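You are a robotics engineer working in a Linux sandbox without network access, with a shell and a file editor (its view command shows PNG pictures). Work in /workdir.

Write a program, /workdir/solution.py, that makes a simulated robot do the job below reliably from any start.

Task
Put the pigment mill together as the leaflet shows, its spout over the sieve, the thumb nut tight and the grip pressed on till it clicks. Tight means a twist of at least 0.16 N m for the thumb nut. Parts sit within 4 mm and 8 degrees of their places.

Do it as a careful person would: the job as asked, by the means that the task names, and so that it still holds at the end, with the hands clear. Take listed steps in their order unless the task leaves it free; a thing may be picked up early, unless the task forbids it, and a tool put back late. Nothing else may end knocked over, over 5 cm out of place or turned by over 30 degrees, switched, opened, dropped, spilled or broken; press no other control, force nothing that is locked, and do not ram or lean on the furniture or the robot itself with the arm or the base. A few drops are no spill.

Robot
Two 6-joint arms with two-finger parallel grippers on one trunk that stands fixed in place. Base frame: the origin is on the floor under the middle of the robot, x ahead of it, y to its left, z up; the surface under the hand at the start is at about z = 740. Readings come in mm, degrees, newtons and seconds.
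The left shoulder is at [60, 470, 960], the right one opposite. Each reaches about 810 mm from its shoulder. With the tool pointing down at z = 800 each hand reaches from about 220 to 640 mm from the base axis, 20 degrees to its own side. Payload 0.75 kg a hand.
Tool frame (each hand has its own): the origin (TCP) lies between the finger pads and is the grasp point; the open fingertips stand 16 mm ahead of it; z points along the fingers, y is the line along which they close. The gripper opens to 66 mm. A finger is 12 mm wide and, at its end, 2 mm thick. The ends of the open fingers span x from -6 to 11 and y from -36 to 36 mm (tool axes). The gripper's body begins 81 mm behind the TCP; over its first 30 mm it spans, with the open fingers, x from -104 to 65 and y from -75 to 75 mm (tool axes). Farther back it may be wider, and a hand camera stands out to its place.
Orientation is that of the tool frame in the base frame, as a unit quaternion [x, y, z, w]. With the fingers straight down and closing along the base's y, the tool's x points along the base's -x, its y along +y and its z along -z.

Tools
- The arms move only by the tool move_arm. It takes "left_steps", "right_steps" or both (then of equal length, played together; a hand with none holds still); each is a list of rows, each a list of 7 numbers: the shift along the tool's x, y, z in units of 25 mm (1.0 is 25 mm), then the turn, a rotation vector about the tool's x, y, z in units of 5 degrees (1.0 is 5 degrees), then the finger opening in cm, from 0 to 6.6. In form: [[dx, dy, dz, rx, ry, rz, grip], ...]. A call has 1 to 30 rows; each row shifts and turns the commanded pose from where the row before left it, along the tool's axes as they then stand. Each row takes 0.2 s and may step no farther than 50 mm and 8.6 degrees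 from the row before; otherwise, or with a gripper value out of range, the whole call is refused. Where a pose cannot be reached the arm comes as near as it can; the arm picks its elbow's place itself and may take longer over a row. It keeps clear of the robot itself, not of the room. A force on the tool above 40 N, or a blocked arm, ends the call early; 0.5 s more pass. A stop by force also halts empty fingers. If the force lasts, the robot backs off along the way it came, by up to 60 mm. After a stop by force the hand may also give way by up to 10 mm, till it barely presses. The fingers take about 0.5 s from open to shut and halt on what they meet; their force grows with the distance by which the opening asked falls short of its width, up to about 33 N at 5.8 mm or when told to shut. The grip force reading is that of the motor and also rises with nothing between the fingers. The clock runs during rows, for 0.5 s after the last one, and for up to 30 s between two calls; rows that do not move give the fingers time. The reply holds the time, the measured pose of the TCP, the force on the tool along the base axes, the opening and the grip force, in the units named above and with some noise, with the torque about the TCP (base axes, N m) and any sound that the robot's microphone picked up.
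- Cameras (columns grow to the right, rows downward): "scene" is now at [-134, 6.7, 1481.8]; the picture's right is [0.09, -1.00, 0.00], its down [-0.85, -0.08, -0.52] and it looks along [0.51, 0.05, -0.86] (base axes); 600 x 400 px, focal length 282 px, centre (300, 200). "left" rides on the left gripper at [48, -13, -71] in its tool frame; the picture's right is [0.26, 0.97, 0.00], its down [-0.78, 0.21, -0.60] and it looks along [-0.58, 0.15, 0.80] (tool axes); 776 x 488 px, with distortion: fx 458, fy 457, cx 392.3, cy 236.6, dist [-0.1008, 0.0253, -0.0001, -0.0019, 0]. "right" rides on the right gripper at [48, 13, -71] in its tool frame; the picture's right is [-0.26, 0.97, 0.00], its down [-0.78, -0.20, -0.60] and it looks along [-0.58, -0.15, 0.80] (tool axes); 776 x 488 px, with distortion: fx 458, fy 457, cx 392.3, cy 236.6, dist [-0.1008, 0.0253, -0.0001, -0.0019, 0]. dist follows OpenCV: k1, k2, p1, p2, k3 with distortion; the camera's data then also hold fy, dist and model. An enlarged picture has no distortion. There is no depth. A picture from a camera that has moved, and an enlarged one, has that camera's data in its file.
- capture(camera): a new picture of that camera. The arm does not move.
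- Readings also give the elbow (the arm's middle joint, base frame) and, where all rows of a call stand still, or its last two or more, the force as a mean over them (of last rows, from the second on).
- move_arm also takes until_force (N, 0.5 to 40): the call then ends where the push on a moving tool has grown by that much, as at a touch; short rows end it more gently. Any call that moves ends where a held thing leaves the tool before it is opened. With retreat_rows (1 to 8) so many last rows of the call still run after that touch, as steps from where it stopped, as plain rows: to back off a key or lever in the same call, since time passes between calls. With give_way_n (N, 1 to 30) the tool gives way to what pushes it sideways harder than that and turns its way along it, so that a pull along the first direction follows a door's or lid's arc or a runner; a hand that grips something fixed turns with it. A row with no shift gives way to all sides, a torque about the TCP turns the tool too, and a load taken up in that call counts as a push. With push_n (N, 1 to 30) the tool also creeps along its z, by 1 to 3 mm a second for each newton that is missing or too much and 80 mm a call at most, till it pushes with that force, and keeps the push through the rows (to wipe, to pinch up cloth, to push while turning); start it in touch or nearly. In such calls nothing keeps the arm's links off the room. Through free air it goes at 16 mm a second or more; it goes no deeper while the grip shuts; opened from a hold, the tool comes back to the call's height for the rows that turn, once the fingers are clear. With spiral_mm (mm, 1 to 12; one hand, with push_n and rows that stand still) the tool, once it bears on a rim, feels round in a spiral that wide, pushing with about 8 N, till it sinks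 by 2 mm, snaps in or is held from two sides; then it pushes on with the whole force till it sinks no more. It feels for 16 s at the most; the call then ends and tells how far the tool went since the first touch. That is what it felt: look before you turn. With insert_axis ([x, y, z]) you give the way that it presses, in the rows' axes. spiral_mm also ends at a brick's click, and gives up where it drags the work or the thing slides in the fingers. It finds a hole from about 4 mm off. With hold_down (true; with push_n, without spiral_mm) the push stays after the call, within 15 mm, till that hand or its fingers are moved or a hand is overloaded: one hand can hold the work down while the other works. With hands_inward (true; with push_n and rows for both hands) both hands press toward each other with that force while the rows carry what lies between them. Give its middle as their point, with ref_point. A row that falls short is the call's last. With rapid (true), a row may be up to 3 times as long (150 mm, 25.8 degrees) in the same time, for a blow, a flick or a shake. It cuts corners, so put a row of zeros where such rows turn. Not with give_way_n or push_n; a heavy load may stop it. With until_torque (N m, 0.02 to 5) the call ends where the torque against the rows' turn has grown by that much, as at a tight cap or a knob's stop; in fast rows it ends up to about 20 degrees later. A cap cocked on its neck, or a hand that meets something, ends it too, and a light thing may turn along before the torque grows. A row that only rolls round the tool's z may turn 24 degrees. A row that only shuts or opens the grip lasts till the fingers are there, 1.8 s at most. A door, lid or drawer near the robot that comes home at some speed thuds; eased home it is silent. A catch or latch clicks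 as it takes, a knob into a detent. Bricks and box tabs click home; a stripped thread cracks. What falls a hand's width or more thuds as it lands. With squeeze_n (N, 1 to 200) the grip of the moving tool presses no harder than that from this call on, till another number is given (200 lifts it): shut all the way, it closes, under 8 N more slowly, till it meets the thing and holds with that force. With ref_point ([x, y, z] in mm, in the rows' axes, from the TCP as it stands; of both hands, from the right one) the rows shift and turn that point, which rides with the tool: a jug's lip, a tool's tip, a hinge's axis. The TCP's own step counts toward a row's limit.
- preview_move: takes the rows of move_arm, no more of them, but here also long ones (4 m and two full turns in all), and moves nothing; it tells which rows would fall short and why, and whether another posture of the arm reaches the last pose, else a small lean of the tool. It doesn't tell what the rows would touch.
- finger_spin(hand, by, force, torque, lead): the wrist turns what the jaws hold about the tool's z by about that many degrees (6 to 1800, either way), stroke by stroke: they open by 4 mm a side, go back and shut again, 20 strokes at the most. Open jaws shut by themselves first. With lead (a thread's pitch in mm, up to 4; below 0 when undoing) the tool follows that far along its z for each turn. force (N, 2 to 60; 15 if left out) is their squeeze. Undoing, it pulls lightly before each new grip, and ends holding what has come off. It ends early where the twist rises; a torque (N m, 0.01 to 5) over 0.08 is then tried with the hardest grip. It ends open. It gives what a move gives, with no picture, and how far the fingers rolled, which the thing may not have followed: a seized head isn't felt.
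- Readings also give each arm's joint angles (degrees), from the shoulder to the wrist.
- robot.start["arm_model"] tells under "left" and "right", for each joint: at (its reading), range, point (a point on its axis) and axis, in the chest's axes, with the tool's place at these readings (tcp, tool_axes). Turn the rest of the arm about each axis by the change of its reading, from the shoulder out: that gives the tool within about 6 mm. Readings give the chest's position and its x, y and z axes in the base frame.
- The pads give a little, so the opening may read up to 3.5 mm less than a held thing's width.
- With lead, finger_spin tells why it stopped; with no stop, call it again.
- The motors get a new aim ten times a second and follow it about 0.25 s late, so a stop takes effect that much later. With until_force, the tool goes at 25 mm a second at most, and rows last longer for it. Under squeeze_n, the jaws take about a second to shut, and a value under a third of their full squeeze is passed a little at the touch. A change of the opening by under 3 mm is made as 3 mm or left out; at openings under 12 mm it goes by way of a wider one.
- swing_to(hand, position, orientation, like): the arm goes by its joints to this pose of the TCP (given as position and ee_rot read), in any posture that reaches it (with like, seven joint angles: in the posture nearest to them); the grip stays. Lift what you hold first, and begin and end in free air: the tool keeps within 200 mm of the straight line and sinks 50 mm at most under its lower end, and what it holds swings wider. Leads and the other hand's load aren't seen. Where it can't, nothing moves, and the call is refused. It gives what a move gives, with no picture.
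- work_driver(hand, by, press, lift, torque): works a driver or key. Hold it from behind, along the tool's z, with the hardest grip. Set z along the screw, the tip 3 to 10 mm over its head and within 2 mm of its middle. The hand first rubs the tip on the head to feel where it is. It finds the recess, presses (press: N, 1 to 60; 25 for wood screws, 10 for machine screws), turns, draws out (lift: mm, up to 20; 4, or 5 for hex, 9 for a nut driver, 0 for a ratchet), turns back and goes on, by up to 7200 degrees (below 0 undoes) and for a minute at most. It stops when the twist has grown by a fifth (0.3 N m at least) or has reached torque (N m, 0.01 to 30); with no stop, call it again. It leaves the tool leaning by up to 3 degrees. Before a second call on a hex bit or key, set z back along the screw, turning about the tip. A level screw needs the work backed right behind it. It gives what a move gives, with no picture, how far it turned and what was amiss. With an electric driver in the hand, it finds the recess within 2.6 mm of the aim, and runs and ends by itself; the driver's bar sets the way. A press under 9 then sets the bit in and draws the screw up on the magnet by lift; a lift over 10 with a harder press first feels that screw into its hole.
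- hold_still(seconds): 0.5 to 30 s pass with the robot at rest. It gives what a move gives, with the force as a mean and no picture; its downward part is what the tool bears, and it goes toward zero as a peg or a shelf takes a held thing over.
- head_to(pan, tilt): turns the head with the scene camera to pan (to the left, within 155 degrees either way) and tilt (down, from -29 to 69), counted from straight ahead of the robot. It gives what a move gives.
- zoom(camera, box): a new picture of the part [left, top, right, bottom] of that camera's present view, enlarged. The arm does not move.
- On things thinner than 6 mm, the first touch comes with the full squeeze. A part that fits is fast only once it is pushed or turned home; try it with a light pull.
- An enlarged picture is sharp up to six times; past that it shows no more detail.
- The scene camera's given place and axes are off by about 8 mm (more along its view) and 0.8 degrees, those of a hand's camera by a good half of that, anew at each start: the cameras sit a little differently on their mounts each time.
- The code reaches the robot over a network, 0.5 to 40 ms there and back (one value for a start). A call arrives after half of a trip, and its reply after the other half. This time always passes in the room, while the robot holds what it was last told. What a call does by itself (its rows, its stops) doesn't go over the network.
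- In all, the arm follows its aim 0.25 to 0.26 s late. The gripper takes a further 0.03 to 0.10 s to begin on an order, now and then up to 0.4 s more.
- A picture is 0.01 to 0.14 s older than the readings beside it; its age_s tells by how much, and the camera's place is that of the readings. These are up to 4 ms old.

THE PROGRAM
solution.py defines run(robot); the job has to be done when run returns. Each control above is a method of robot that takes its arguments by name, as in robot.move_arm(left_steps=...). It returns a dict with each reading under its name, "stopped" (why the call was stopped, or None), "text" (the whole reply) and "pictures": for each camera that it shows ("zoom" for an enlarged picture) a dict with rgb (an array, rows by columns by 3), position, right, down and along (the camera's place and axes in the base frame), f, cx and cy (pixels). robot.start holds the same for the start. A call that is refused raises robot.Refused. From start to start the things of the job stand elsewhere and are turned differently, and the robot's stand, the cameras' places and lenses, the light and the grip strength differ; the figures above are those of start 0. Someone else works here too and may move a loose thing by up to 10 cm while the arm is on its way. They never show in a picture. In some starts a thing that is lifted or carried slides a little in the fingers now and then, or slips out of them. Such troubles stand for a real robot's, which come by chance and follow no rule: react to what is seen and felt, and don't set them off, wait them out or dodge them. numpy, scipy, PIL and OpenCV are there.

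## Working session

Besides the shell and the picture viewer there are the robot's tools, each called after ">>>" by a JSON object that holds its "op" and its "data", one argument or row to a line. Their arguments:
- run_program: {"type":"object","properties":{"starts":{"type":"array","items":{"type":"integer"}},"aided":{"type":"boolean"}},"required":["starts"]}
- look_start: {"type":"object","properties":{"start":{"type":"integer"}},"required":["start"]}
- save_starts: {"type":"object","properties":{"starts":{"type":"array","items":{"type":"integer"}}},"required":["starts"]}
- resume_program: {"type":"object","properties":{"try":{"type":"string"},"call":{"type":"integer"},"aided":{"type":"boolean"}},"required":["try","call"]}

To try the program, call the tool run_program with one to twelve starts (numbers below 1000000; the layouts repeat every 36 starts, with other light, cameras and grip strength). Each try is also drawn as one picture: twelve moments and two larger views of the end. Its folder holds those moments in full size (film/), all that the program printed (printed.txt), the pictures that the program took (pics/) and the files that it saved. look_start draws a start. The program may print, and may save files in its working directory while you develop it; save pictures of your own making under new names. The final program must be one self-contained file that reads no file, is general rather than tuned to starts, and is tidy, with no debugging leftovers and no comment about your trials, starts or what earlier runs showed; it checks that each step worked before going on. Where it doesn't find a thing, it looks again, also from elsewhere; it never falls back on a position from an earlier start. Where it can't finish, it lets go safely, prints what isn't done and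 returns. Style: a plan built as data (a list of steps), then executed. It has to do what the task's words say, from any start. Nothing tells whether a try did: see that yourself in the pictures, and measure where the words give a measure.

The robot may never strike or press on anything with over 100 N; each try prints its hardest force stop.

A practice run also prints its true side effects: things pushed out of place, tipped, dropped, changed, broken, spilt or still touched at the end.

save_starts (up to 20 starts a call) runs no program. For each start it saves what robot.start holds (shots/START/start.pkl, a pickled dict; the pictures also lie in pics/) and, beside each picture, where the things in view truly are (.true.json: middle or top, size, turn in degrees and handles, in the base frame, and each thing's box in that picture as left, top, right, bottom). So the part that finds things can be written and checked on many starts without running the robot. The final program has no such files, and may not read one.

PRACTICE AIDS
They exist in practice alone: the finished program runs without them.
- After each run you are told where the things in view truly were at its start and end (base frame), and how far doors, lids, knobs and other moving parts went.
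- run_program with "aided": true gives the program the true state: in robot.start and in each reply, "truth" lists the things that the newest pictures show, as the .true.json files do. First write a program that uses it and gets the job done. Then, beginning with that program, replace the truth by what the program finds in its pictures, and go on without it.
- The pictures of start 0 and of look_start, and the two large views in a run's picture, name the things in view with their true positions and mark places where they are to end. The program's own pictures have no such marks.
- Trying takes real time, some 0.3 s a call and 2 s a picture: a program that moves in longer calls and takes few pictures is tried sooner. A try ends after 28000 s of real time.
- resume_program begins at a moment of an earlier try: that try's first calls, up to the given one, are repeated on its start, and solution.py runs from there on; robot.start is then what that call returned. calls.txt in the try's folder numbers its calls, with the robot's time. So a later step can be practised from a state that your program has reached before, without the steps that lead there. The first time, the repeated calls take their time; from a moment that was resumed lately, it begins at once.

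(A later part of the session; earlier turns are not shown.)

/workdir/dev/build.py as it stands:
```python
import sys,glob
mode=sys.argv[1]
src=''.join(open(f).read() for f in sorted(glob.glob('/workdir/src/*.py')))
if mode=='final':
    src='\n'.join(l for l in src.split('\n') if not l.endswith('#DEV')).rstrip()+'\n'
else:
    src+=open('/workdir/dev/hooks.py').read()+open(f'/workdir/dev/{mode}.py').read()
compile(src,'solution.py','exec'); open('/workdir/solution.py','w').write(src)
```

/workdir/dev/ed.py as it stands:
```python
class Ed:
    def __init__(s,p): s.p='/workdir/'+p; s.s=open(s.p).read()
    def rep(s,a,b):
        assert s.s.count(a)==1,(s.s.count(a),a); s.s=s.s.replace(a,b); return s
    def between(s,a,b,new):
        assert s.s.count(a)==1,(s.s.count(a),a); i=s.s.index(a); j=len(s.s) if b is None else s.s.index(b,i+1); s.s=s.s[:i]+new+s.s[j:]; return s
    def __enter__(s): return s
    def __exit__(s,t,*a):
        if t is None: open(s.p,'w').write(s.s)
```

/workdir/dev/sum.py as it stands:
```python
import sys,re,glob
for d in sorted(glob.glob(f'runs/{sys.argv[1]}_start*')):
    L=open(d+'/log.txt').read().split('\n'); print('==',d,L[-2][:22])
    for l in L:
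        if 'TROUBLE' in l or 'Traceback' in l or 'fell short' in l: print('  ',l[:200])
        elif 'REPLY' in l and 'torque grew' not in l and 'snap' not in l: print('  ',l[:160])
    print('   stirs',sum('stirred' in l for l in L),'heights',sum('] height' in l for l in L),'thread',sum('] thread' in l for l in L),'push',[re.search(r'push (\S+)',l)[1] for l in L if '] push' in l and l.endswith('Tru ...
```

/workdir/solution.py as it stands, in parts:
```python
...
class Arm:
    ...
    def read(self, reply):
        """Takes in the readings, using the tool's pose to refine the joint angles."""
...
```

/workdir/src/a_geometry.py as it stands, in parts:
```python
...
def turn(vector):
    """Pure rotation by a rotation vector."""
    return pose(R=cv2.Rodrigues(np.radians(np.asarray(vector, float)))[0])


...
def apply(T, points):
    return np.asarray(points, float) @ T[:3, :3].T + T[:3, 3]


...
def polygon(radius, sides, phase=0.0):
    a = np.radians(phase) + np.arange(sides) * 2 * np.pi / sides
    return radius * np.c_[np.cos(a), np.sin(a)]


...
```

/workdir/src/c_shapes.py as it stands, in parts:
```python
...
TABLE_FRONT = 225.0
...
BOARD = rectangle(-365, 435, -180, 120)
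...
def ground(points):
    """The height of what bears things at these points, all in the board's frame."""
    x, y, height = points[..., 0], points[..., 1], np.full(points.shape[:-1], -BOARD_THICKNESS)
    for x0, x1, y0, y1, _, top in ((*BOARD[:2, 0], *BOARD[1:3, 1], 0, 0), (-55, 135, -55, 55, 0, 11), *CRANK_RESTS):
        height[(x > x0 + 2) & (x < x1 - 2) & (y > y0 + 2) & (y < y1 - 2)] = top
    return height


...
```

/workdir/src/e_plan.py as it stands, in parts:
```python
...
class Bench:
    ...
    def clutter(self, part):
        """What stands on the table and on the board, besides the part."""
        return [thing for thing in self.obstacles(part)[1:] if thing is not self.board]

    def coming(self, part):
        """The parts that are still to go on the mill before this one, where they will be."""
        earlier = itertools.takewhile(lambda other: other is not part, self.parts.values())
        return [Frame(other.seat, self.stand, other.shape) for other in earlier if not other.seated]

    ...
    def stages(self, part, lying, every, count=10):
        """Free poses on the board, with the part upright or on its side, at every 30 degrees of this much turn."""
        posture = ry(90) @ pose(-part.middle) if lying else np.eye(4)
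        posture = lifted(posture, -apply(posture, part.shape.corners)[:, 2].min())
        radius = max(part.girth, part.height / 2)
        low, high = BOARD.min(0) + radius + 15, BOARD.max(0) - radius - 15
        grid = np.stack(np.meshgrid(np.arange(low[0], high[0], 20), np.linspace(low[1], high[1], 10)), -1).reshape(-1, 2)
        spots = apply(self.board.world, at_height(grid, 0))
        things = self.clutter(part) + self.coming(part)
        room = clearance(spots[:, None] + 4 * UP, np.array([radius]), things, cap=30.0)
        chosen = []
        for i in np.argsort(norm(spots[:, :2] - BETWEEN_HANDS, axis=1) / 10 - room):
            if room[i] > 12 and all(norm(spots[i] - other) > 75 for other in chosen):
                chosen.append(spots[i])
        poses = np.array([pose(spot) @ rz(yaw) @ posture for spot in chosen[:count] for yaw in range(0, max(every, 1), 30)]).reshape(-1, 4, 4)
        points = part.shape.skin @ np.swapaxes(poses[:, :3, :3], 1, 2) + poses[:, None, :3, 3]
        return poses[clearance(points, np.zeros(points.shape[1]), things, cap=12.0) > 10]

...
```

```bash
cd /workdir && python3 - <<'E'
import sys; sys.path.insert(0,'dev')
from ed import Ed
with Ed('src/e_plan.py') as e:
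    e.rep('''        """Free poses on the board, with the part upright or on its side, at every 30 degrees of this much turn."""''',
    '''        """Free poses on the board or the table before it, upright or lying, at every 30 degrees of this much turn."""''')
    e.between('''        low, high = BOARD.min(0) + radius + 15''','''        things = self.clutter(part) + self.coming(part)
        room''','''        low, high = BOARD.min(0) + radius + 15 - (0, 200 * (not lying)), BOARD.max(0) - radius - 15
        grid = np.stack(np.meshgrid(np.arange(low[0], high[0], 20), np.arange(low[1], high[1], 15)), -1).reshape(-1, 2)
        levels = ground(grid[:, None] + polygon(radius + 12, 8))
        spots = apply(self.board.world, np.c_[grid, levels[:, 0]])
        spots = spots[(np.ptp(levels, axis=1) == 0) & (spots[:, 0] > TABLE_FRONT + radius + 40)]
''')
E
grep -n "def polygon" -A4 src/a_geometry.py; pkill -f dry.py; sleep 1; (for c in 303 309; do python3 dev/dry.py $c 1 far; done & for c in 200 207; do python3 dev/dry.py $c 1 odd; done; wait) | cut -c1-250;  cat /tmp/dryA.txt /tmp/dryB.txt | cut -c1-260 | grep -v "OK$" | tail -n +16; grep -c OK /tmp/dryA.txt /tmp/dryB.txt
```

```text
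103:def polygon(radius, sides, phase=0.0):
104-    a = np.radians(phase) + np.arange(sides) * 2 * np.pi / sides
105-    return radius * np.c_[np.cos(a), np.sin(a)]
106-
107-
303 (574, -100) 149s routes 12 shoves 0 OK
200 (524, 100) 186s routes 12 shoves 1 OK
309 (574, -100) 136s routes 12 shoves 0 OK
207 (474, 150) 154s routes 15 shoves 0 OK
     [0 0s 866] TROUBLE place (, 'collar') no free way for the left arm  [([381.0, 309.0, 759.0], 0)]
/tmp/dryA.txt:16
/tmp/dryB.txt:16
```

```bash
cd /workdir && python3 dev/build.py e1 && python3 -c "import ast;ast.parse(open('solution.py').read())" && cp -r src /workdir/data/src_027
```

```text
(no output)
```

>>> {"op": "run_program", "data": {
  "starts": [50,51,52,73,77,80,81,83,89,82],
  "aided": true
}}

```text
start 50: the program ran to its end; ended at 1045 s after 736 calls; force stops 0; side effects: none; picture: runs/027_start50/film.png
truly, at the start (base frame, mm): china cup middle [444.0, -264.0, 769.0], turned 77.0 degrees; brass sieve middle [347.0, -99.0, 762.0], turned 97.0 degrees; copper pan middle [557.0, 377.0, 763.0], turned -164.0 degrees; grey bed stone middle [405.0, 328.0, 768.0], turned 31.0 degrees; red runner stone middle [418.0, 220.0, 769.0], turned -65.0 degrees; crank arm middle [539.0, -203.0, 780.0], turned -90.0 degrees; brass collar middle [345.0, 468.0, 753.0], turned -32.0 degrees; thumb nut middle [300.0, -218.0, 760.0], turned 94.0 degrees; wooden grip middle [335.0, -352.0, 761.0], turned -98.0 degrees; mill stand middle [474.0, 50.0, 835.0], turned -90.0 degrees; mill work board middle [444.0, 55.0, 751.0], turned -90.0 degrees; blue work t-shirt middle [482.0, 602.0, 784.0], its own corners (two of the hem, then the upper outer ends) [[576.0, 610.0, 744.0], [472.0, 583.0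, 742.0], [563.0, 731.0, 752.0], [551.0, 543.0, 741.0]], the middle of its top edge [372.0, 634.0, 744.0], 12% lying open
truly, at the end (base frame, mm): china cup middle [476.0, 2.0, 781.0], turned -147.0 degrees; brass sieve middle [477.0, 2.0, 801.0], turned 22.0 degrees; copper pan middle [476.0, 76.0, 833.0], turned -90.0 degrees; grey bed stone middle [476.0, 89.0, 843.0], turned 0.0 degrees; red runner stone middle [476.0, 89.0, 876.0], turned 1.0 degrees; crank arm middle [476.0, 105.0, 901.0], turned -89.0 degrees; brass collar middle [475.0, 88.0, 902.0], turned 144.0 degrees; thumb nut middle [475.0, 89.0, 917.0], turned 149.0 degrees; wooden grip middle [476.0, 166.0, 920.0], turned 61.0 degrees
Could not put the cup into the ring: the cup is not where it was.
The mill is put together.

start 51: the program ran to its end; ended at 1009 s after 690 calls; force stops 0; side effects: none; picture: runs/027_start51/film.png
truly, at the start (base frame, mm): china cup middle [454.0, -272.0, 769.0], turned -76.0 degrees; brass sieve middle [442.0, -177.0, 762.0], turned 40.0 degrees; copper pan middle [565.0, 352.0, 763.0], turned 70.0 degrees; grey bed stone middle [371.0, 292.0, 768.0], turned -170.0 degrees; red runner stone middle [546.0, 186.0, 769.0], turned 177.0 degrees; crank arm middle [539.0, -253.0, 780.0], turned -90.0 degrees; brass collar middle [458.0, 190.0, 759.0], turned -15.0 degrees; thumb nut middle [342.0, 17.0, 760.0], turned -16.0 degrees; wooden grip middle [487.0, -384.0, 765.0], turned 82.0 degrees; mill stand middle [474.0, 0.0, 835.0], turned -90.0 degrees; mill work board middle [444.0, 5.0, 751.0], turned -90.0 degrees
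truly, at the end (base frame, mm): china cup middle [475.0, -49.0, 781.0], turned 29.0 degrees; brass sieve middle [476.0, -49.0, 801.0], turned 10.0 degrees; copper pan middle [475.0, 26.0, 833.0], turned -89.0 degrees; grey bed stone middle [475.0, 39.0, 843.0], turned -90.0 degrees; red runner stone middle [474.0, 40.0, 876.0], turned -179.0 degrees; crank arm middle [473.0, 56.0, 901.0], turned -89.0 degrees; brass collar middle [475.0, 40.0, 902.0], turned 60.0 degrees; thumb nut middle [475.0, 39.0, 917.0], turned 63.0 degrees; wooden grip middle [473.0, 118.0, 920.0], turned 102.0 degrees; blue work t-shirt middle [482.0, 552.0, 784.0], its own corners (two of the hem, then the upper outer ends) [[576.0, 560.0, 744.0], [472.0, 533.0, 742.0], [563.0, 681.0, 752.0], [551.0, 493.0, 741.0]], the middle of its top edge [372.0, 584.0, 744.0], 12% lying open
Could not put the cup into the ring: the cup is not where it was.
The mill is put together.

start 52: the program ran to its end; ended at 845 s after 790 calls; force stops 0; side effects: none; picture: runs/027_start52/film.png
truly, at the start (base frame, mm): china cup middle [331.0, -330.0, 769.0], turned 43.0 degrees; brass sieve middle [301.0, -53.0, 762.0], turned -88.0 degrees; copper pan middle [519.0, 357.0, 763.0], turned -90.0 degrees; grey bed stone middle [388.0, 327.0, 768.0], turned 104.0 degrees; red runner stone middle [625.0, 322.0, 757.0], turned 146.0 degrees; crank arm middle [539.0, -203.0, 780.0], turned -90.0 degrees; brass collar middle [523.0, 194.0, 759.0], turned 127.0 degrees; thumb nut middle [566.0, 90.0, 760.0], turned 119.0 degrees; wooden grip middle [244.0, -105.0, 753.0], turned -33.0 degrees; mill stand middle [474.0, 50.0, 835.0], turned -90.0 degrees; mill work board middle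 [444.0, 55.0, 751.0], turned -90.0 degrees; mill leaflet middle [710.0, 39.0, 873.0], turned -89.0 degrees
truly, at the end (base frame, mm): china cup middle [474.0, 2.0, 781.0], turned -79.0 degrees; brass sieve middle [474.0, 2.0, 801.0], turned -163.0 degrees; copper pan middle [475.0, 77.0, 833.0], turned -90.0 degrees; grey bed stone middle [475.0, 90.0, 843.0], turned -180.0 degrees; red runner stone middle [475.0, 89.0, 876.0], turned 180.0 degrees; crank arm middle [475.0, 105.0, 901.0], turned -90.0 degrees; brass collar middle [475.0, 90.0, 902.0], turned 142.0 degrees; thumb nut middle [565.0, 90.0, 760.0], turned 125.0 degrees; wooden grip middle [351.0, 17.0, 765.0], turned -152.0 degrees
Could not move parts that lie badly: the left arm was stopped: stopped in row 8 (left hand): the held thing left the tool; the commanded pose is now the measured one.
Could not put the runner stone on the bed stone: the runner stone is not where it was.
Could not put the runner stone on the bed stone: the left arm was stopped: stopped in row 6 (left hand): the held thing left the tool; the commanded pose is now the measured one.
Could not put the runner stone on the bed stone: the left arm was stopped: stopped in row 7 (left hand): the held thing left the tool; the commanded pose is now the measured one.
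Could not put the runner stone on the bed stone: the left arm was stopped: stopped in row 10 (left hand): the held thing left the tool; the commanded pose is now the measured one.
Could not screw the thumb nut tight: no hand can get at the thumb nut.
Could not screw the thumb nut tight: no hand can get at the thumb nut.
Could not screw the thumb nut tight: no hand can get at the thumb nut.
Could not screw the thumb nut tight: no hand can get at the thumb nut.
Could not screw the thumb nut tight: no hand can get at the thumb nut.
Could not screw the thumb nut tight: no hand can get at the thumb nut.
Could not screw the thumb nut tight: no hand can get at the thumb nut.
Could not screw the thumb nut tight: no hand can get at the thumb nut.
Could not screw the thumb nut tight: no hand can get at the thumb nut.
Not done: screw the thumb nut tight; press the grip on till it clicks; take the hands away.

start 73: the program ran to its end; ended at 1626 s after 864 calls; force stops 0; side effects: mill nut on the floor; picture: runs/027_start73/film.png
truly, at the start (base frame, mm): china cup middle [513.0, -335.0, 769.0], turned 41.0 degrees; brass sieve middle [421.0, -208.0, 762.0], turned -89.0 degrees; copper pan middle [619.0, 307.0, 763.0], turned -90.0 degrees; grey bed stone middle [511.0, 328.0, 768.0], turned 132.0 degrees; red runner stone middle [463.0, 174.0, 769.0], turned 55.0 degrees; crank arm middle [639.0, -253.0, 780.0], turned -90.0 degrees; brass collar middle [712.0, 279.0, 747.0], turned 80.0 degrees; thumb nut middle [493.0, -151.0, 760.0], turned 60.0 degrees; wooden grip middle [413.0, -266.0, 765.0], turned 8.0 degrees; mill work board middle [544.0, 5.0, 751.0], turned -90.0 degrees; mill stand middle [574.0, 0.0, 835.0], turned -90.0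 degrees
truly, at the end (base frame, mm): china cup middle [575.0, -48.0, 781.0], turned 130.0 degrees; brass sieve middle [574.0, -49.0, 801.0], turned -179.0 degrees; copper pan middle [574.0, 27.0, 833.0], turned -91.0 degrees; grey bed stone middle [574.0, 40.0, 843.0], turned 180.0 degrees; red runner stone middle [575.0, 40.0, 876.0], turned 1.0 degrees; crank arm middle [574.0, 57.0, 901.0], turned -90.0 degrees; brass collar middle [574.0, 41.0, 902.0], turned 14.0 degrees; wooden grip middle [436.0, -73.0, 765.0], turned 34.0 degrees
Could not put the runner stone on the bed stone: the left arm was stopped: stopped in row 6 (left hand): the held thing left the tool; the commanded pose is now the measured one.
Could not screw the thumb nut tight: the thumb nut is not where it was.
Could not screw the thumb nut tight: the thumb nut is nowhere to be seen.
Could not screw the thumb nut tight: the thumb nut is nowhere to be seen.
Could not screw the thumb nut tight: the thumb nut is nowhere to be seen.
Could not screw the thumb nut tight: the thumb nut is nowhere to be seen.
Could not screw the thumb nut tight: the thumb nut is nowhere to be seen.
Could not screw the thumb nut tight: the thumb nut is nowhere to be seen.
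Could not screw the thumb nut tight: the thumb nut is nowhere to be seen.
Could not screw the thumb nut tight: the thumb nut is nowhere to be seen.
Not done: screw the thumb nut tight; press the grip on till it clicks; take the hands away.

start 77: the program ran to its end; ended at 1144 s after 482 calls; force stops 0; side effects: mill pan on the floor; picture: runs/027_start77/film.png
truly, at the start (base frame, mm): china cup middle [413.0, -71.0, 769.0], turned -5.0 degrees; brass sieve middle [477.0, -271.0, 762.0], turned 96.0 degrees; copper pan middle [664.0, 351.0, 763.0], turned 161.0 degrees; grey bed stone middle [483.0, 335.0, 768.0], turned 46.0 degrees; red runner stone middle [610.0, 471.0, 765.0], turned 97.0 degrees; crank arm middle [639.0, -203.0, 780.0], turned -90.0 degrees; brass collar middle [489.0, 198.0, 759.0], turned -1.0 degrees; thumb nut middle [455.0, -140.0, 760.0], turned -43.0 degrees; wooden grip middle [494.0, -418.0, 753.0], turned 83.0 degrees; mill work board middle [544.0, 55.0, 751.0], turned -90.0 degrees; mill stand middle [574.0, 50.0, 835.0], turned -90.0 degrees; blue work t-shirt middle [582.0, 602.0, 784.0], its own corners (two of the hem, then the upper outer ends) [[676.0, 610.0, 744.0], [572.0, 583.0, 742.0], [663.0, 731.0, 752.0], [651.0, 543.0, 741.0]], the middle of its top edge [472.0, 634.0, 744.0], 12% lying open
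truly, at the end (base frame, mm): china cup middle [575.0, 2.0, 781.0], turned -79.0 degrees; brass sieve middle [575.0, 2.0, 801.0], turned -174.0 degrees; grey bed stone middle [483.0, 335.0, 768.0], turned 46.0 degrees; red runner stone middle [610.0, 472.0, 765.0], turned 97.0 degrees; crank arm middle [639.0, -204.0, 780.0], turned -90.0 degrees; brass collar middle [489.0, 198.0, 759.0], turned -1.0 degrees; thumb nut middle [455.0, -140.0, 760.0], turned -43.0 degrees; wooden grip middle [438.0, 16.0, 765.0], turned -3.0 degrees
Could not put the pan on the post, its spout over the sieve: the pan is not where it was.
Could not put the pan on the post, its spout over the sieve: the pan is nowhere to be seen.
Could not put the pan on the post, its spout over the sieve: the pan is nowhere to be seen.
Could not put the pan on the post, its spout over the sieve: the pan is nowhere to be seen.
Could not put the pan on the post, its spout over the sieve: the pan is nowhere to be seen.
Could not put the pan on the post, its spout over the sieve: the pan is nowhere to be seen.
Could not put the pan on the post, its spout over the sieve: the pan is nowhere to be seen.
Could not put the pan on the post, its spout over the sieve: the pan is nowhere to be seen.
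Could not put the pan on the post, its spout over the sieve: the pan is nowhere to be seen.
Not done: put the pan on the post, its spout over the sieve; put the bed stone on the post; put the runner stone on the bed stone; put the crank on the runner stone; put the collar on the crank; screw the thumb nut tight; press the grip on till it clicks; take the hands away.

start 80: the program ran to its end; ended at 270 s after 336 calls; force stops 0; side effects: none; picture: runs/027_start80/film.png
truly, at the start (base frame, mm): china cup middle [359.0, -384.0, 769.0], turned -47.0 degrees; brass sieve middle [436.0, -581.0, 762.0], turned 6.0 degrees; copper pan middle [621.0, 144.0, 760.0], turned 43.0 degrees; grey bed stone middle [445.0, 147.0, 768.0], turned 4.0 degrees; red runner stone middle [387.0, 67.0, 769.0], turned -177.0 degrees; crank arm middle [539.0, -453.0, 780.0], turned -90.0 degrees; brass collar middle [522.0, -34.0, 759.0], turned 149.0 degrees; thumb nut middle [316.0, -584.0, 760.0], turned 72.0 degrees; wooden grip middle [562.0, -240.0, 765.0], turned 129.0 degrees; mill stand middle [474.0, -200.0, 835.0], turned -90.0 degrees; mill work board middle [444.0, -195.0, 751.0], turned -90.0 degrees; mill leaflet middle [739.0, -257.0, 873.0], turned -96.0 degrees; blue work t-shirt middle [482.0, 353.0, 784.0], its own corners (two of the hem, then the upper outer ends) [[576.0, 361.0, 744.0], [471.0, 334.0, 742.0], [563.0, 481.0, 752.0], [551.0, 293.0, 741.0]], the middle of its top edge [372.0, 384.0, 744.0], 12% lying open
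truly, at the end (base frame, mm): china cup middle [475.0, -247.0, 781.0], turned -106.0 degrees; brass sieve middle [475.0, -246.0, 801.0], turned 67.0 degrees; copper pan middle [666.0, 56.0, 751.0], turned 60.0 degrees; grey bed stone middle [445.0, 147.0, 768.0], turned 4.0 degrees; red runner stone middle [387.0, 67.0, 769.0], turned -177.0 degrees; crank arm middle [539.0, -453.0, 780.0], turned -90.0 degrees; brass collar middle [522.0, -34.0, 759.0], turned 149.0 degrees; thumb nut middle [316.0, -584.0, 760.0], turned 72.0 degrees; wooden grip middle [567.0, -236.0, 765.0], turned 51.0 degrees; blue work t-shirt middle [482.0, 353.0, 784.0], its own corners (two of the hem, then the upper outer ends) [[576.0, 361.0, 744.0], [471.0, 334.0, 742.0], [563.0, 481.0, 752.0], [551.0, 293.0, 741.0]], the middle of its top edge [372.0, 384.0, 744.0], 12% lying open
Could not put the pan on the post, its spout over the sieve: the pan is not where it was.
Could not put the pan on the post, its spout over the sieve: no hand can get at the pan.
Could not put the pan on the post, its spout over the sieve: no hand can get at the pan.
Could not put the pan on the post, its spout over the sieve: no hand can get at the pan.
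Could not put the pan on the post, its spout over the sieve: no hand can get at the pan.
Could not put the pan on the post, its spout over the sieve: no hand can get at the pan.
Could not put the pan on the post, its spout over the sieve: no hand can get at the pan.
Could not put the pan on the post, its spout over the sieve: no hand can get at the pan.
Could not put the pan on the post, its spout over the sieve: no hand can get at the pan.
Not done: put the pan on the post, its spout over the sieve; put the bed stone on the post; put the runner stone on the bed stone; put the crank on the runner stone; put the collar on the crank; screw the thumb nut tight; press the grip on till it clicks; take the hands away.

start 81: the program ran to its end; ended at 1078 s after 721 calls; force stops 0; side effects: none; picture: runs/027_start81/film.png
truly, at the start (base frame, mm): china cup middle [281.0, 30.0, 765.0], turned -33.0 degrees; brass sieve middle [308.0, -83.0, 762.0], turned -132.0 degrees; copper pan middle [573.0, 459.0, 763.0], turned 80.0 degrees; grey bed stone middle [347.0, 527.0, 768.0], turned -18.0 degrees; red runner stone middle [392.0, 355.0, 769.0], turned -54.0 degrees; crank arm middle [539.0, -103.0, 780.0], turned -90.0 degrees; brass collar middle [568.0, 323.0, 759.0], turned 23.0 degrees; thumb nut middle [283.0, -234.0, 753.0], turned -61.0 degrees; wooden grip middle [427.0, -128.0, 765.0], turned 109.0 degrees; mill work board middle [444.0, 155.0, 751.0], turned -90.0 degrees; mill stand middle [474.0, 150.0, 835.0], turned -90.0 degrees
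truly, at the end (base frame, mm): china cup middle [475.0, 101.0, 781.0], turned 180.0 degrees; brass sieve middle [476.0, 101.0, 801.0], turned -42.0 degrees; copper pan middle [474.0, 177.0, 833.0], turned -90.0 degrees; grey bed stone middle [475.0, 191.0, 843.0], turned 90.0 degrees; red runner stone middle [475.0, 191.0, 876.0], turned -90.0 degrees; crank arm middle [476.0, 207.0, 901.0], turned -90.0 degrees; brass collar middle [475.0, 190.0, 902.0], turned 84.0 degrees; thumb nut middle [474.0, 190.0, 917.0], turned 76.0 degrees; wooden grip middle [476.0, 269.0, 920.0], turned 75.0 degrees
The mill is put together.

start 83: the program ran to its end; ended at 1075 s after 771 calls; force stops 0; side effects: none; picture: runs/027_start83/film.png
truly, at the start (base frame, mm): china cup middle [554.0, -431.0, 769.0], turned -148.0 degrees; brass sieve middle [300.0, -146.0, 762.0], turned -45.0 degrees; copper pan middle [611.0, 246.0, 761.0], turned 16.0 degrees; grey bed stone middle [355.0, 340.0, 768.0], turned 103.0 degrees; red runner stone middle [396.0, 138.0, 769.0], turned -147.0 degrees; crank arm middle [539.0, -303.0, 780.0], turned -90.0 degrees; brass collar middle [448.0, 232.0, 759.0], turned -6.0 degrees; thumb nut middle [322.0, -231.0, 760.0], turned 47.0 degrees; wooden grip middle [476.0, -454.0, 760.0], turned -88.0 degrees; mill stand middle [474.0, -50.0, 835.0], turned -90.0 degrees; mill work board middle [444.0, -45.0, 751.0], turned -90.0 degrees
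truly, at the end (base frame, mm): china cup middle [474.0, -96.0, 781.0], turned 78.0 degrees; brass sieve middle [474.0, -97.0, 801.0], turned -180.0 degrees; copper pan middle [474.0, -22.0, 833.0], turned -90.0 degrees; grey bed stone middle [474.0, -9.0, 843.0], turned 0.0 degrees; red runner stone middle [473.0, -10.0, 876.0], turned -89.0 degrees; crank arm middle [473.0, 6.0, 901.0], turned -89.0 degrees; brass collar middle [474.0, -10.0, 902.0], turned -114.0 degrees; thumb nut middle [474.0, -10.0, 917.0], turned -52.0 degrees; wooden grip middle [472.0, 67.0, 920.0], turned 175.0 degrees; blue work t-shirt middle [482.0, 502.0, 784.0], its own corners (two of the hem, then the upper outer ends) [[576.0, 510.0, 744.0], [472.0, 483.0, 742.0], [563.0, 631.0, 752.0], [551.0, 443.0, 741.0]], the middle of its top edge [372.0, 534.0, 744.0], 12% lying open
The mill is put together.

start 89: the program ran to its end; ended at 1057 s after 705 calls; force stops 0; side effects: none; picture: runs/027_start89/film.png
truly, at the start (base frame, mm): china cup middle [448.0, -340.0, 769.0], turned -100.0 degrees; brass sieve middle [373.0, 49.0, 762.0], turned 22.0 degrees; copper pan middle [563.0, 309.0, 763.0], turned -100.0 degrees; grey bed stone middle [410.0, 253.0, 768.0], turned -105.0 degrees; red runner stone middle [397.0, 147.0, 769.0], turned -80.0 degrees; crank arm middle [589.0, -303.0, 780.0], turned -90.0 degrees; brass collar middle [600.0, 140.0, 759.0], turned 70.0 degrees; thumb nut middle [333.0, -179.0, 751.0], turned -89.0 degrees; wooden grip middle [495.0, -190.0, 765.0], turned -105.0 degrees; mill stand middle [524.0, -50.0, 835.0], turned -90.0 degrees; mill work board middle [494.0, -45.0, 751.0], turned -90.0 degrees; blue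 work t-shirt middle [532.0, 502.0, 784.0], its own corners (two of the hem, then the upper outer ends) [[626.0, 510.0, 744.0], [522.0, 483.0, 742.0], [613.0, 631.0, 752.0], [601.0, 443.0, 741.0]], the middle of its top edge [422.0, 534.0, 744.0], 12% lying open
truly, at the end (base frame, mm): china cup middle [524.0, -98.0, 781.0], turned 3.0 degrees; brass sieve middle [523.0, -97.0, 801.0], turned 67.0 degrees; copper pan middle [523.0, -23.0, 833.0], turned -91.0 degrees; grey bed stone middle [524.0, -9.0, 843.0], turned 179.0 degrees; red runner stone middle [523.0, -10.0, 876.0], turned 0.0 degrees; crank arm middle [523.0, 6.0, 901.0], turned -90.0 degrees; brass collar middle [524.0, -10.0, 902.0], turned 99.0 degrees; thumb nut middle [524.0, -10.0, 917.0], turned -74.0 degrees; wooden grip middle [523.0, 68.0, 920.0], turned 130.0 degrees
Could not put the cup into the ring: the cup is not where it was.
The mill is put together.

start 82: the program ran to its end; ended at 991 s after 723 calls; force stops 0; side effects: none; picture: runs/027_start82/film.png
truly, at the start (base frame, mm): china cup middle [451.0, -261.0, 769.0], turned -98.0 degrees; brass sieve middle [284.0, -105.0, 758.0], turned 59.0 degrees; copper pan middle [569.0, 351.0, 763.0], turned -91.0 degrees; grey bed stone middle [344.0, 268.0, 768.0], turned -103.0 degrees; red runner stone middle [471.0, 231.0, 769.0], turned 124.0 degrees; crank arm middle [539.0, -253.0, 780.0], turned -90.0 degrees; brass collar middle [438.0, 415.0, 754.0], turned -38.0 degrees; thumb nut middle [284.0, -306.0, 753.0], turned -155.0 degrees; wooden grip middle [375.0, -36.0, 765.0], turned 19.0 degrees; mill stand middle [474.0, 0.0, 835.0], turned -90.0 degrees; mill work board middle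 [444.0, 5.0, 751.0], turned -90.0 degrees; blue work t-shirt middle [482.0, 553.0, 784.0], its own corners (two of the hem, then the upper outer ends) [[576.0, 561.0, 744.0], [471.0, 534.0, 742.0], [563.0, 681.0, 752.0], [551.0, 493.0, 741.0]], the middle of its top edge [372.0, 584.0, 744.0], 12% lying open
truly, at the end (base frame, mm): china cup middle [476.0, -49.0, 781.0], turned 35.0 degrees; brass sieve middle [477.0, -49.0, 801.0], turned -95.0 degrees; copper pan middle [476.0, 25.0, 833.0], turned -90.0 degrees; grey bed stone middle [476.0, 39.0, 843.0], turned 0.0 degrees; red runner stone middle [476.0, 38.0, 876.0], turned -179.0 degrees; crank arm middle [477.0, 54.0, 901.0], turned -90.0 degrees; brass collar middle [476.0, 39.0, 902.0], turned 151.0 degrees; thumb nut middle [475.0, 39.0, 917.0], turned -150.0 degrees; wooden grip middle [477.0, 116.0, 920.0], turned -127.0 degrees; blue work t-shirt middle [482.0, 553.0, 784.0], its own corners (two of the hem, then the upper outer ends) [[576.0, 561.0, 744.0], [471.0, 534.0, 742.0], [563.0, 681.0, 752.0], [551.0, 493.0, 741.0]], the middle of its top edge [372.0, 584.0, 744.0], 12% lying open
The mill is put together.
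```

```bash
cd /workdir && ls && ls runs | tail -30 && python3 dev/sum.py 027 | cut -c1-220 | head -120
```

```text
data
dev
leaf.png
m.png
m2.png
m_scene.png
pics
runs
shots
solution.py
src
start0
025_start40
025_start43
025_start45
025_start46
025_start47
025_start48
025_start50
025_start52
025_start53
025_start55
026_start36
026_start38
026_start39
026_start48
026_start49
026_start50
026_start51
026_start52
026_start54
026_start79
027_start50
027_start51
027_start52
027_start73
027_start77
027_start80
027_start81
027_start82
027_start83
027_start89
== runs/027_start50 [736 1045s 1634] CHECK
   [129 162s 277] TROUBLE place (<<run_path>.Fitter object at 0x7f1a427bde80>, 'cup') the cup is not where it was 
   stirs 2 heights 8 thread 1 push ['20'] routes [6.96, 0.7, 0.7, 0.59, 3.44, 2.52, 0.39, 4.85, 0.79, 0.61, 3.49, 1.4]
== runs/027_start51 [690 1009s 1631] CHECK
   [119 190s 349] TROUBLE place (<<run_path>.Fitter object at 0x7fe011dbde80>, 'cup') the cup is not where it was 
   stirs 1 heights 8 thread 1 push ['15'] routes [5.34, 0.38, 0.38, 0.2, 2.63, 2.72, 0.59, 1.84, 0.65, 0.52, 1.5]
== runs/027_start52 [790 846s 1236] CHECKP
   [103 143s 243] REPLY move_arm stopped in row 8 (left hand): the held thing left the tool; the commanded pose is now the measured one ['stopped in row 8 (left ha
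   [104 144s 243] TROUBLE set_ready (<<run_path>.Fitter object at 0x7f7f25fb9e80>,) the left arm was stopped: stopped in row 8 (left hand): the held thing left the tool; the commanded pose is now the mea
   [369 463s 688] TROUBLE place (<<run_path>.Fitter object at 0x7f7f25fb9e80>, 'runner stone') the runner stone is not where it was 
   [397 490s 721] REPLY move_arm stopped in row 6 (left hand): the held thing left the tool; the commanded pose is now the measured one ['stopped in row 6 (left ha
   [398 490s 722] TROUBLE place (<<run_path>.Fitter object at 0x7f7f25fb9e80>, 'runner stone') the left arm was stopped: stopped in row 6 (left hand): the held thing left the tool; the commanded pose is 
   [425 517s 754] REPLY move_arm stopped in row 7 (left hand): the held thing left the tool; the commanded pose is now the measured one ['stopped in row 7 (left ha
   [426 518s 754] TROUBLE place (<<run_path>.Fitter object at 0x7f7f25fb9e80>, 'runner stone') the left arm was stopped: stopped in row 7 (left hand): the held thing left the tool; the commanded pose is 
   [456 553s 796] REPLY move_arm stopped in row 10 (left hand): the held thing left the tool; the commanded pose is now the measured one ['stopped in row 10 (left 
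   [457 554s 796] TROUBLE place (<<run_path>.Fitter object at 0x7f7f25fb9e80>, 'runner stone') the left arm was stopped: stopped in row 10 (left hand): the held thing left the tool; the commanded pose is
   [652 799s 1137] TROUBLE screw_on (<<run_path>.Fitter object at 0x7f7f25fb9e80>, 'thumb nut') no hand can get at the thumb nut 
   [669 804s 1152] TROUBLE screw_on (<<run_path>.Fitter object at 0x7f7f25fb9e80>, 'thumb nut') no hand can get at the thumb nut 
   [686 809s 1166] TROUBLE screw_on (<<run_path>.Fitter object at 0x7f7f25fb9e80>, 'thumb nut') no hand can get at the thumb nut 
   [703 815s 1178] TROUBLE screw_on (<<run_path>.Fitter object at 0x7f7f25fb9e80>, 'thumb nut') no hand can get at the thumb nut 
   [720 820s 1190] TROUBLE screw_on (<<run_path>.Fitter object at 0x7f7f25fb9e80>, 'thumb nut') no hand can get at the thumb nut 
   [737 825s 1201] TROUBLE screw_on (<<run_path>.Fitter object at 0x7f7f25fb9e80>, 'thumb nut') no hand can get at the thumb nut 
   [754 830s 1211] TROUBLE screw_on (<<run_path>.Fitter object at 0x7f7f25fb9e80>, 'thumb nut') no hand can get at the thumb nut 
   [771 835s 1222] TROUBLE screw_on (<<run_path>.Fitter object at 0x7f7f25fb9e80>, 'thumb nut') no hand can get at the thumb nut 
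   [788 840s 1233] TROUBLE screw_on (<<run_path>.Fitter object at 0x7f7f25fb9e80>, 'thumb nut') no hand can get at the thumb nut 
   stirs 2 heights 7 thread 0 push [] routes [8.12, 8.22, 0.72, 0.62, 2.95, 2.6, 0.47, 2.62, 1.1, 1.14, 0.68, 4.99, 0.91, 0.62]
== runs/027_start73 [864 1626s 1930] CHECK
   [322 469s 727] REPLY move_arm stopped in row 6 (left hand): the held thing left the tool; the commanded pose is now the measured one ['stopped in row 6 (left ha
   [323 470s 728] TROUBLE place (<<run_path>.Fitter object at 0x7efd035bde80>, 'runner stone') the left arm was stopped: stopped in row 6 (left hand): the held thing left the tool; the commanded pose is 
   [519 754s 1112] REPLY move_arm None ['heard: thud, thud']
   [524 769s 1127] TROUBLE screw_on (<<run_path>.Fitter object at 0x7efd035bde80>, 'thumb nut') the thumb nut is not where it was 
   [566 869s 1225] TROUBLE screw_on (<<run_path>.Fitter object at 0x7efd035bde80>, 'thumb nut') the thumb nut is nowhere to be seen 
   [608 972s 1319] TROUBLE screw_on (<<run_path>.Fitter object at 0x7efd035bde80>, 'thumb nut') the thumb nut is nowhere to be seen 
   [650 1077s 1421] TROUBLE screw_on (<<run_path>.Fitter object at 0x7efd035bde80>, 'thumb nut') the thumb nut is nowhere to be seen 
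   [692 1181s 1520] TROUBLE screw_on (<<run_path>.Fitter object at 0x7efd035bde80>, 'thumb nut') the thumb nut is nowhere to be seen 
   [734 1288s 1620] TROUBLE screw_on (<<run_path>.Fitter object at 0x7efd035bde80>, 'thumb nut') the thumb nut is nowhere to be seen 
   [776 1397s 1723] TROUBLE screw_on (<<run_path>.Fitter object at 0x7efd035bde80>, 'thumb nut') the thumb nut is nowhere to be seen 
   [818 1506s 1827] TROUBLE screw_on (<<run_path>.Fitter object at 0x7efd035bde80>, 'thumb nut') the thumb nut is nowhere to be seen 
   [860 1615s 1924] TROUBLE screw_on (<<run_path>.Fitter object at 0x7efd035bde80>, 'thumb nut') the thumb nut is nowhere to be seen 
   stirs 8 heights 8 thread 0 push [] routes [6.23, 1.01, 0.94, 5.17, 3.62, 1.59, 1.6, 14.57, 7.25, 4.3, 5.69, 1.66]
== runs/027_start77 [482 1144s 1475] CHECK
   [204 322s 486] REPLY move_arm None ['heard: thud']
   [206 328s 494] TROUBLE place (<<run_path>.Fitter object at 0x7f56ac9b5e80>, 'pan') the pan is not where it was 
   [240 432s 630] TROUBLE place (<<run_path>.Fitter object at 0x7f56ac9b5e80>, 'pan') the pan is nowhere to be seen 
   [274 533s 759] TROUBLE place (<<run_path>.Fitter object at 0x7f56ac9b5e80>, 'pan') the pan is nowhere to be seen 
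   [308 637s 881] TROUBLE place (<<run_path>.Fitter object at 0x7f56ac9b5e80>, 'pan') the pan is nowhere to be seen 
   [342 741s 1011] TROUBLE place (<<run_path>.Fitter object at 0x7f56ac9b5e80>, 'pan') the pan is nowhere to be seen 
   [376 841s 1133] TROUBLE place (<<run_path>.Fitter object at 0x7f56ac9b5e80>, 'pan') the pan is nowhere to be seen 
   [410 935s 1244] TROUBLE place (<<run_path>.Fitter object at 0x7f56ac9b5e80>, 'pan') the pan is nowhere to be seen 
   [444 1033s 1353] TROUBLE place (<<run_path>.Fitter object at 0x7f56ac9b5e80>, 'pan') the pan is nowhere to be seen 
   [478 1132s 1467] TROUBLE place (<<run_path>.Fitter object at 0x7f56ac9b5e80>, 'pan') the pan is nowhere to be seen 
   stirs 0 heights 2 thread 0 push [] routes [6.86, 3.24, 2.0, 9.03, 2.88]
== runs/027_start80 [336 270s 475] CHECKPO
   [196 236s 395] TROUBLE place (<<run_path>.Fitter object at 0x7f9868db5e80>, 'pan') the pan is not where it was 
   [215 246s 415] TROUBLE place (<<run_path>.Fitter object at 0x7f9868db5e80>, 'pan') no hand can get at the pan 
   [232 254s 426] TROUBLE place (<<run_path>.Fitter object at 0x7f9868db5e80>, 'pan') no hand can get at the pan 
   [249 256s 434] TROUBLE place (<<run_path>.Fitter object at 0x7f9868db5e80>, 'pan') no hand can get at the pan 
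   [266 259s 442] TROUBLE place (<<run_path>.Fitter object at 0x7f9868db5e80>, 'pan') no hand can get at the pan 
   [283 261s 451] TROUBLE place (<<run_path>.Fitter object at 0x7f9868db5e80>, 'pan') no hand can get at the pan 
   [300 263s 458] TROUBLE place (<<run_path>.Fitter object at 0x7f9868db5e80>, 'pan') no hand can get at the pan 
   [317 266s 466] TROUBLE place (<<run_path>.Fitter object at 0x7f9868db5e80>, 'pan') no hand can get at the pan 
   [334 268s 474] TROUBLE place (<<run_path>.Fitter object at 0x7f9868db5e80>, 'pan') no hand can get at the pan 
   stirs 0 heights 2 thread 0 push [] routes [0.14, 0.0, 9.94]
== runs/027_start81 [721 1078s 1626] CHECK
   stirs 0 heights 8 thread 1 push ['24'] routes [0.33, 0.38, 2.62, 2.9, 0.17, 4.72, 0.06, 0.09, 4.94, 0.03, 5.33, 1.3]
== runs/027_start82 [723 991s 1549] CHECKP
   stirs 2 heights 8 thread 1 push ['15'] routes [6.79, 0.41, 0.23, 3.06, 2.61, 0.63, 1.88, 0.31, 0.56, 2.94]
== runs/027_start83 [771 1076s 1725] CHECK
   stirs 6 heights 8 thread 1 push ['20'] routes [5.55, 0.21, 0.07, 3.3, 2.96, 1.08, 1.25, 1.31, 0.96, 1.26]
== runs/027_start89 [705 1057s 1695] CHECK
   [77 138s 263] TROUBLE place (<<run_path>.Fitter object at 0x7fd80b1b9e80>, 'cup') the cup is not where it was 
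   stirs 2 heights 9 thread 1 push ['16'] routes [0.47, 0.46, 0.33, 4.14, 3.27, 1.52, 2.5, 2.15, 1.82, 1.79]
```

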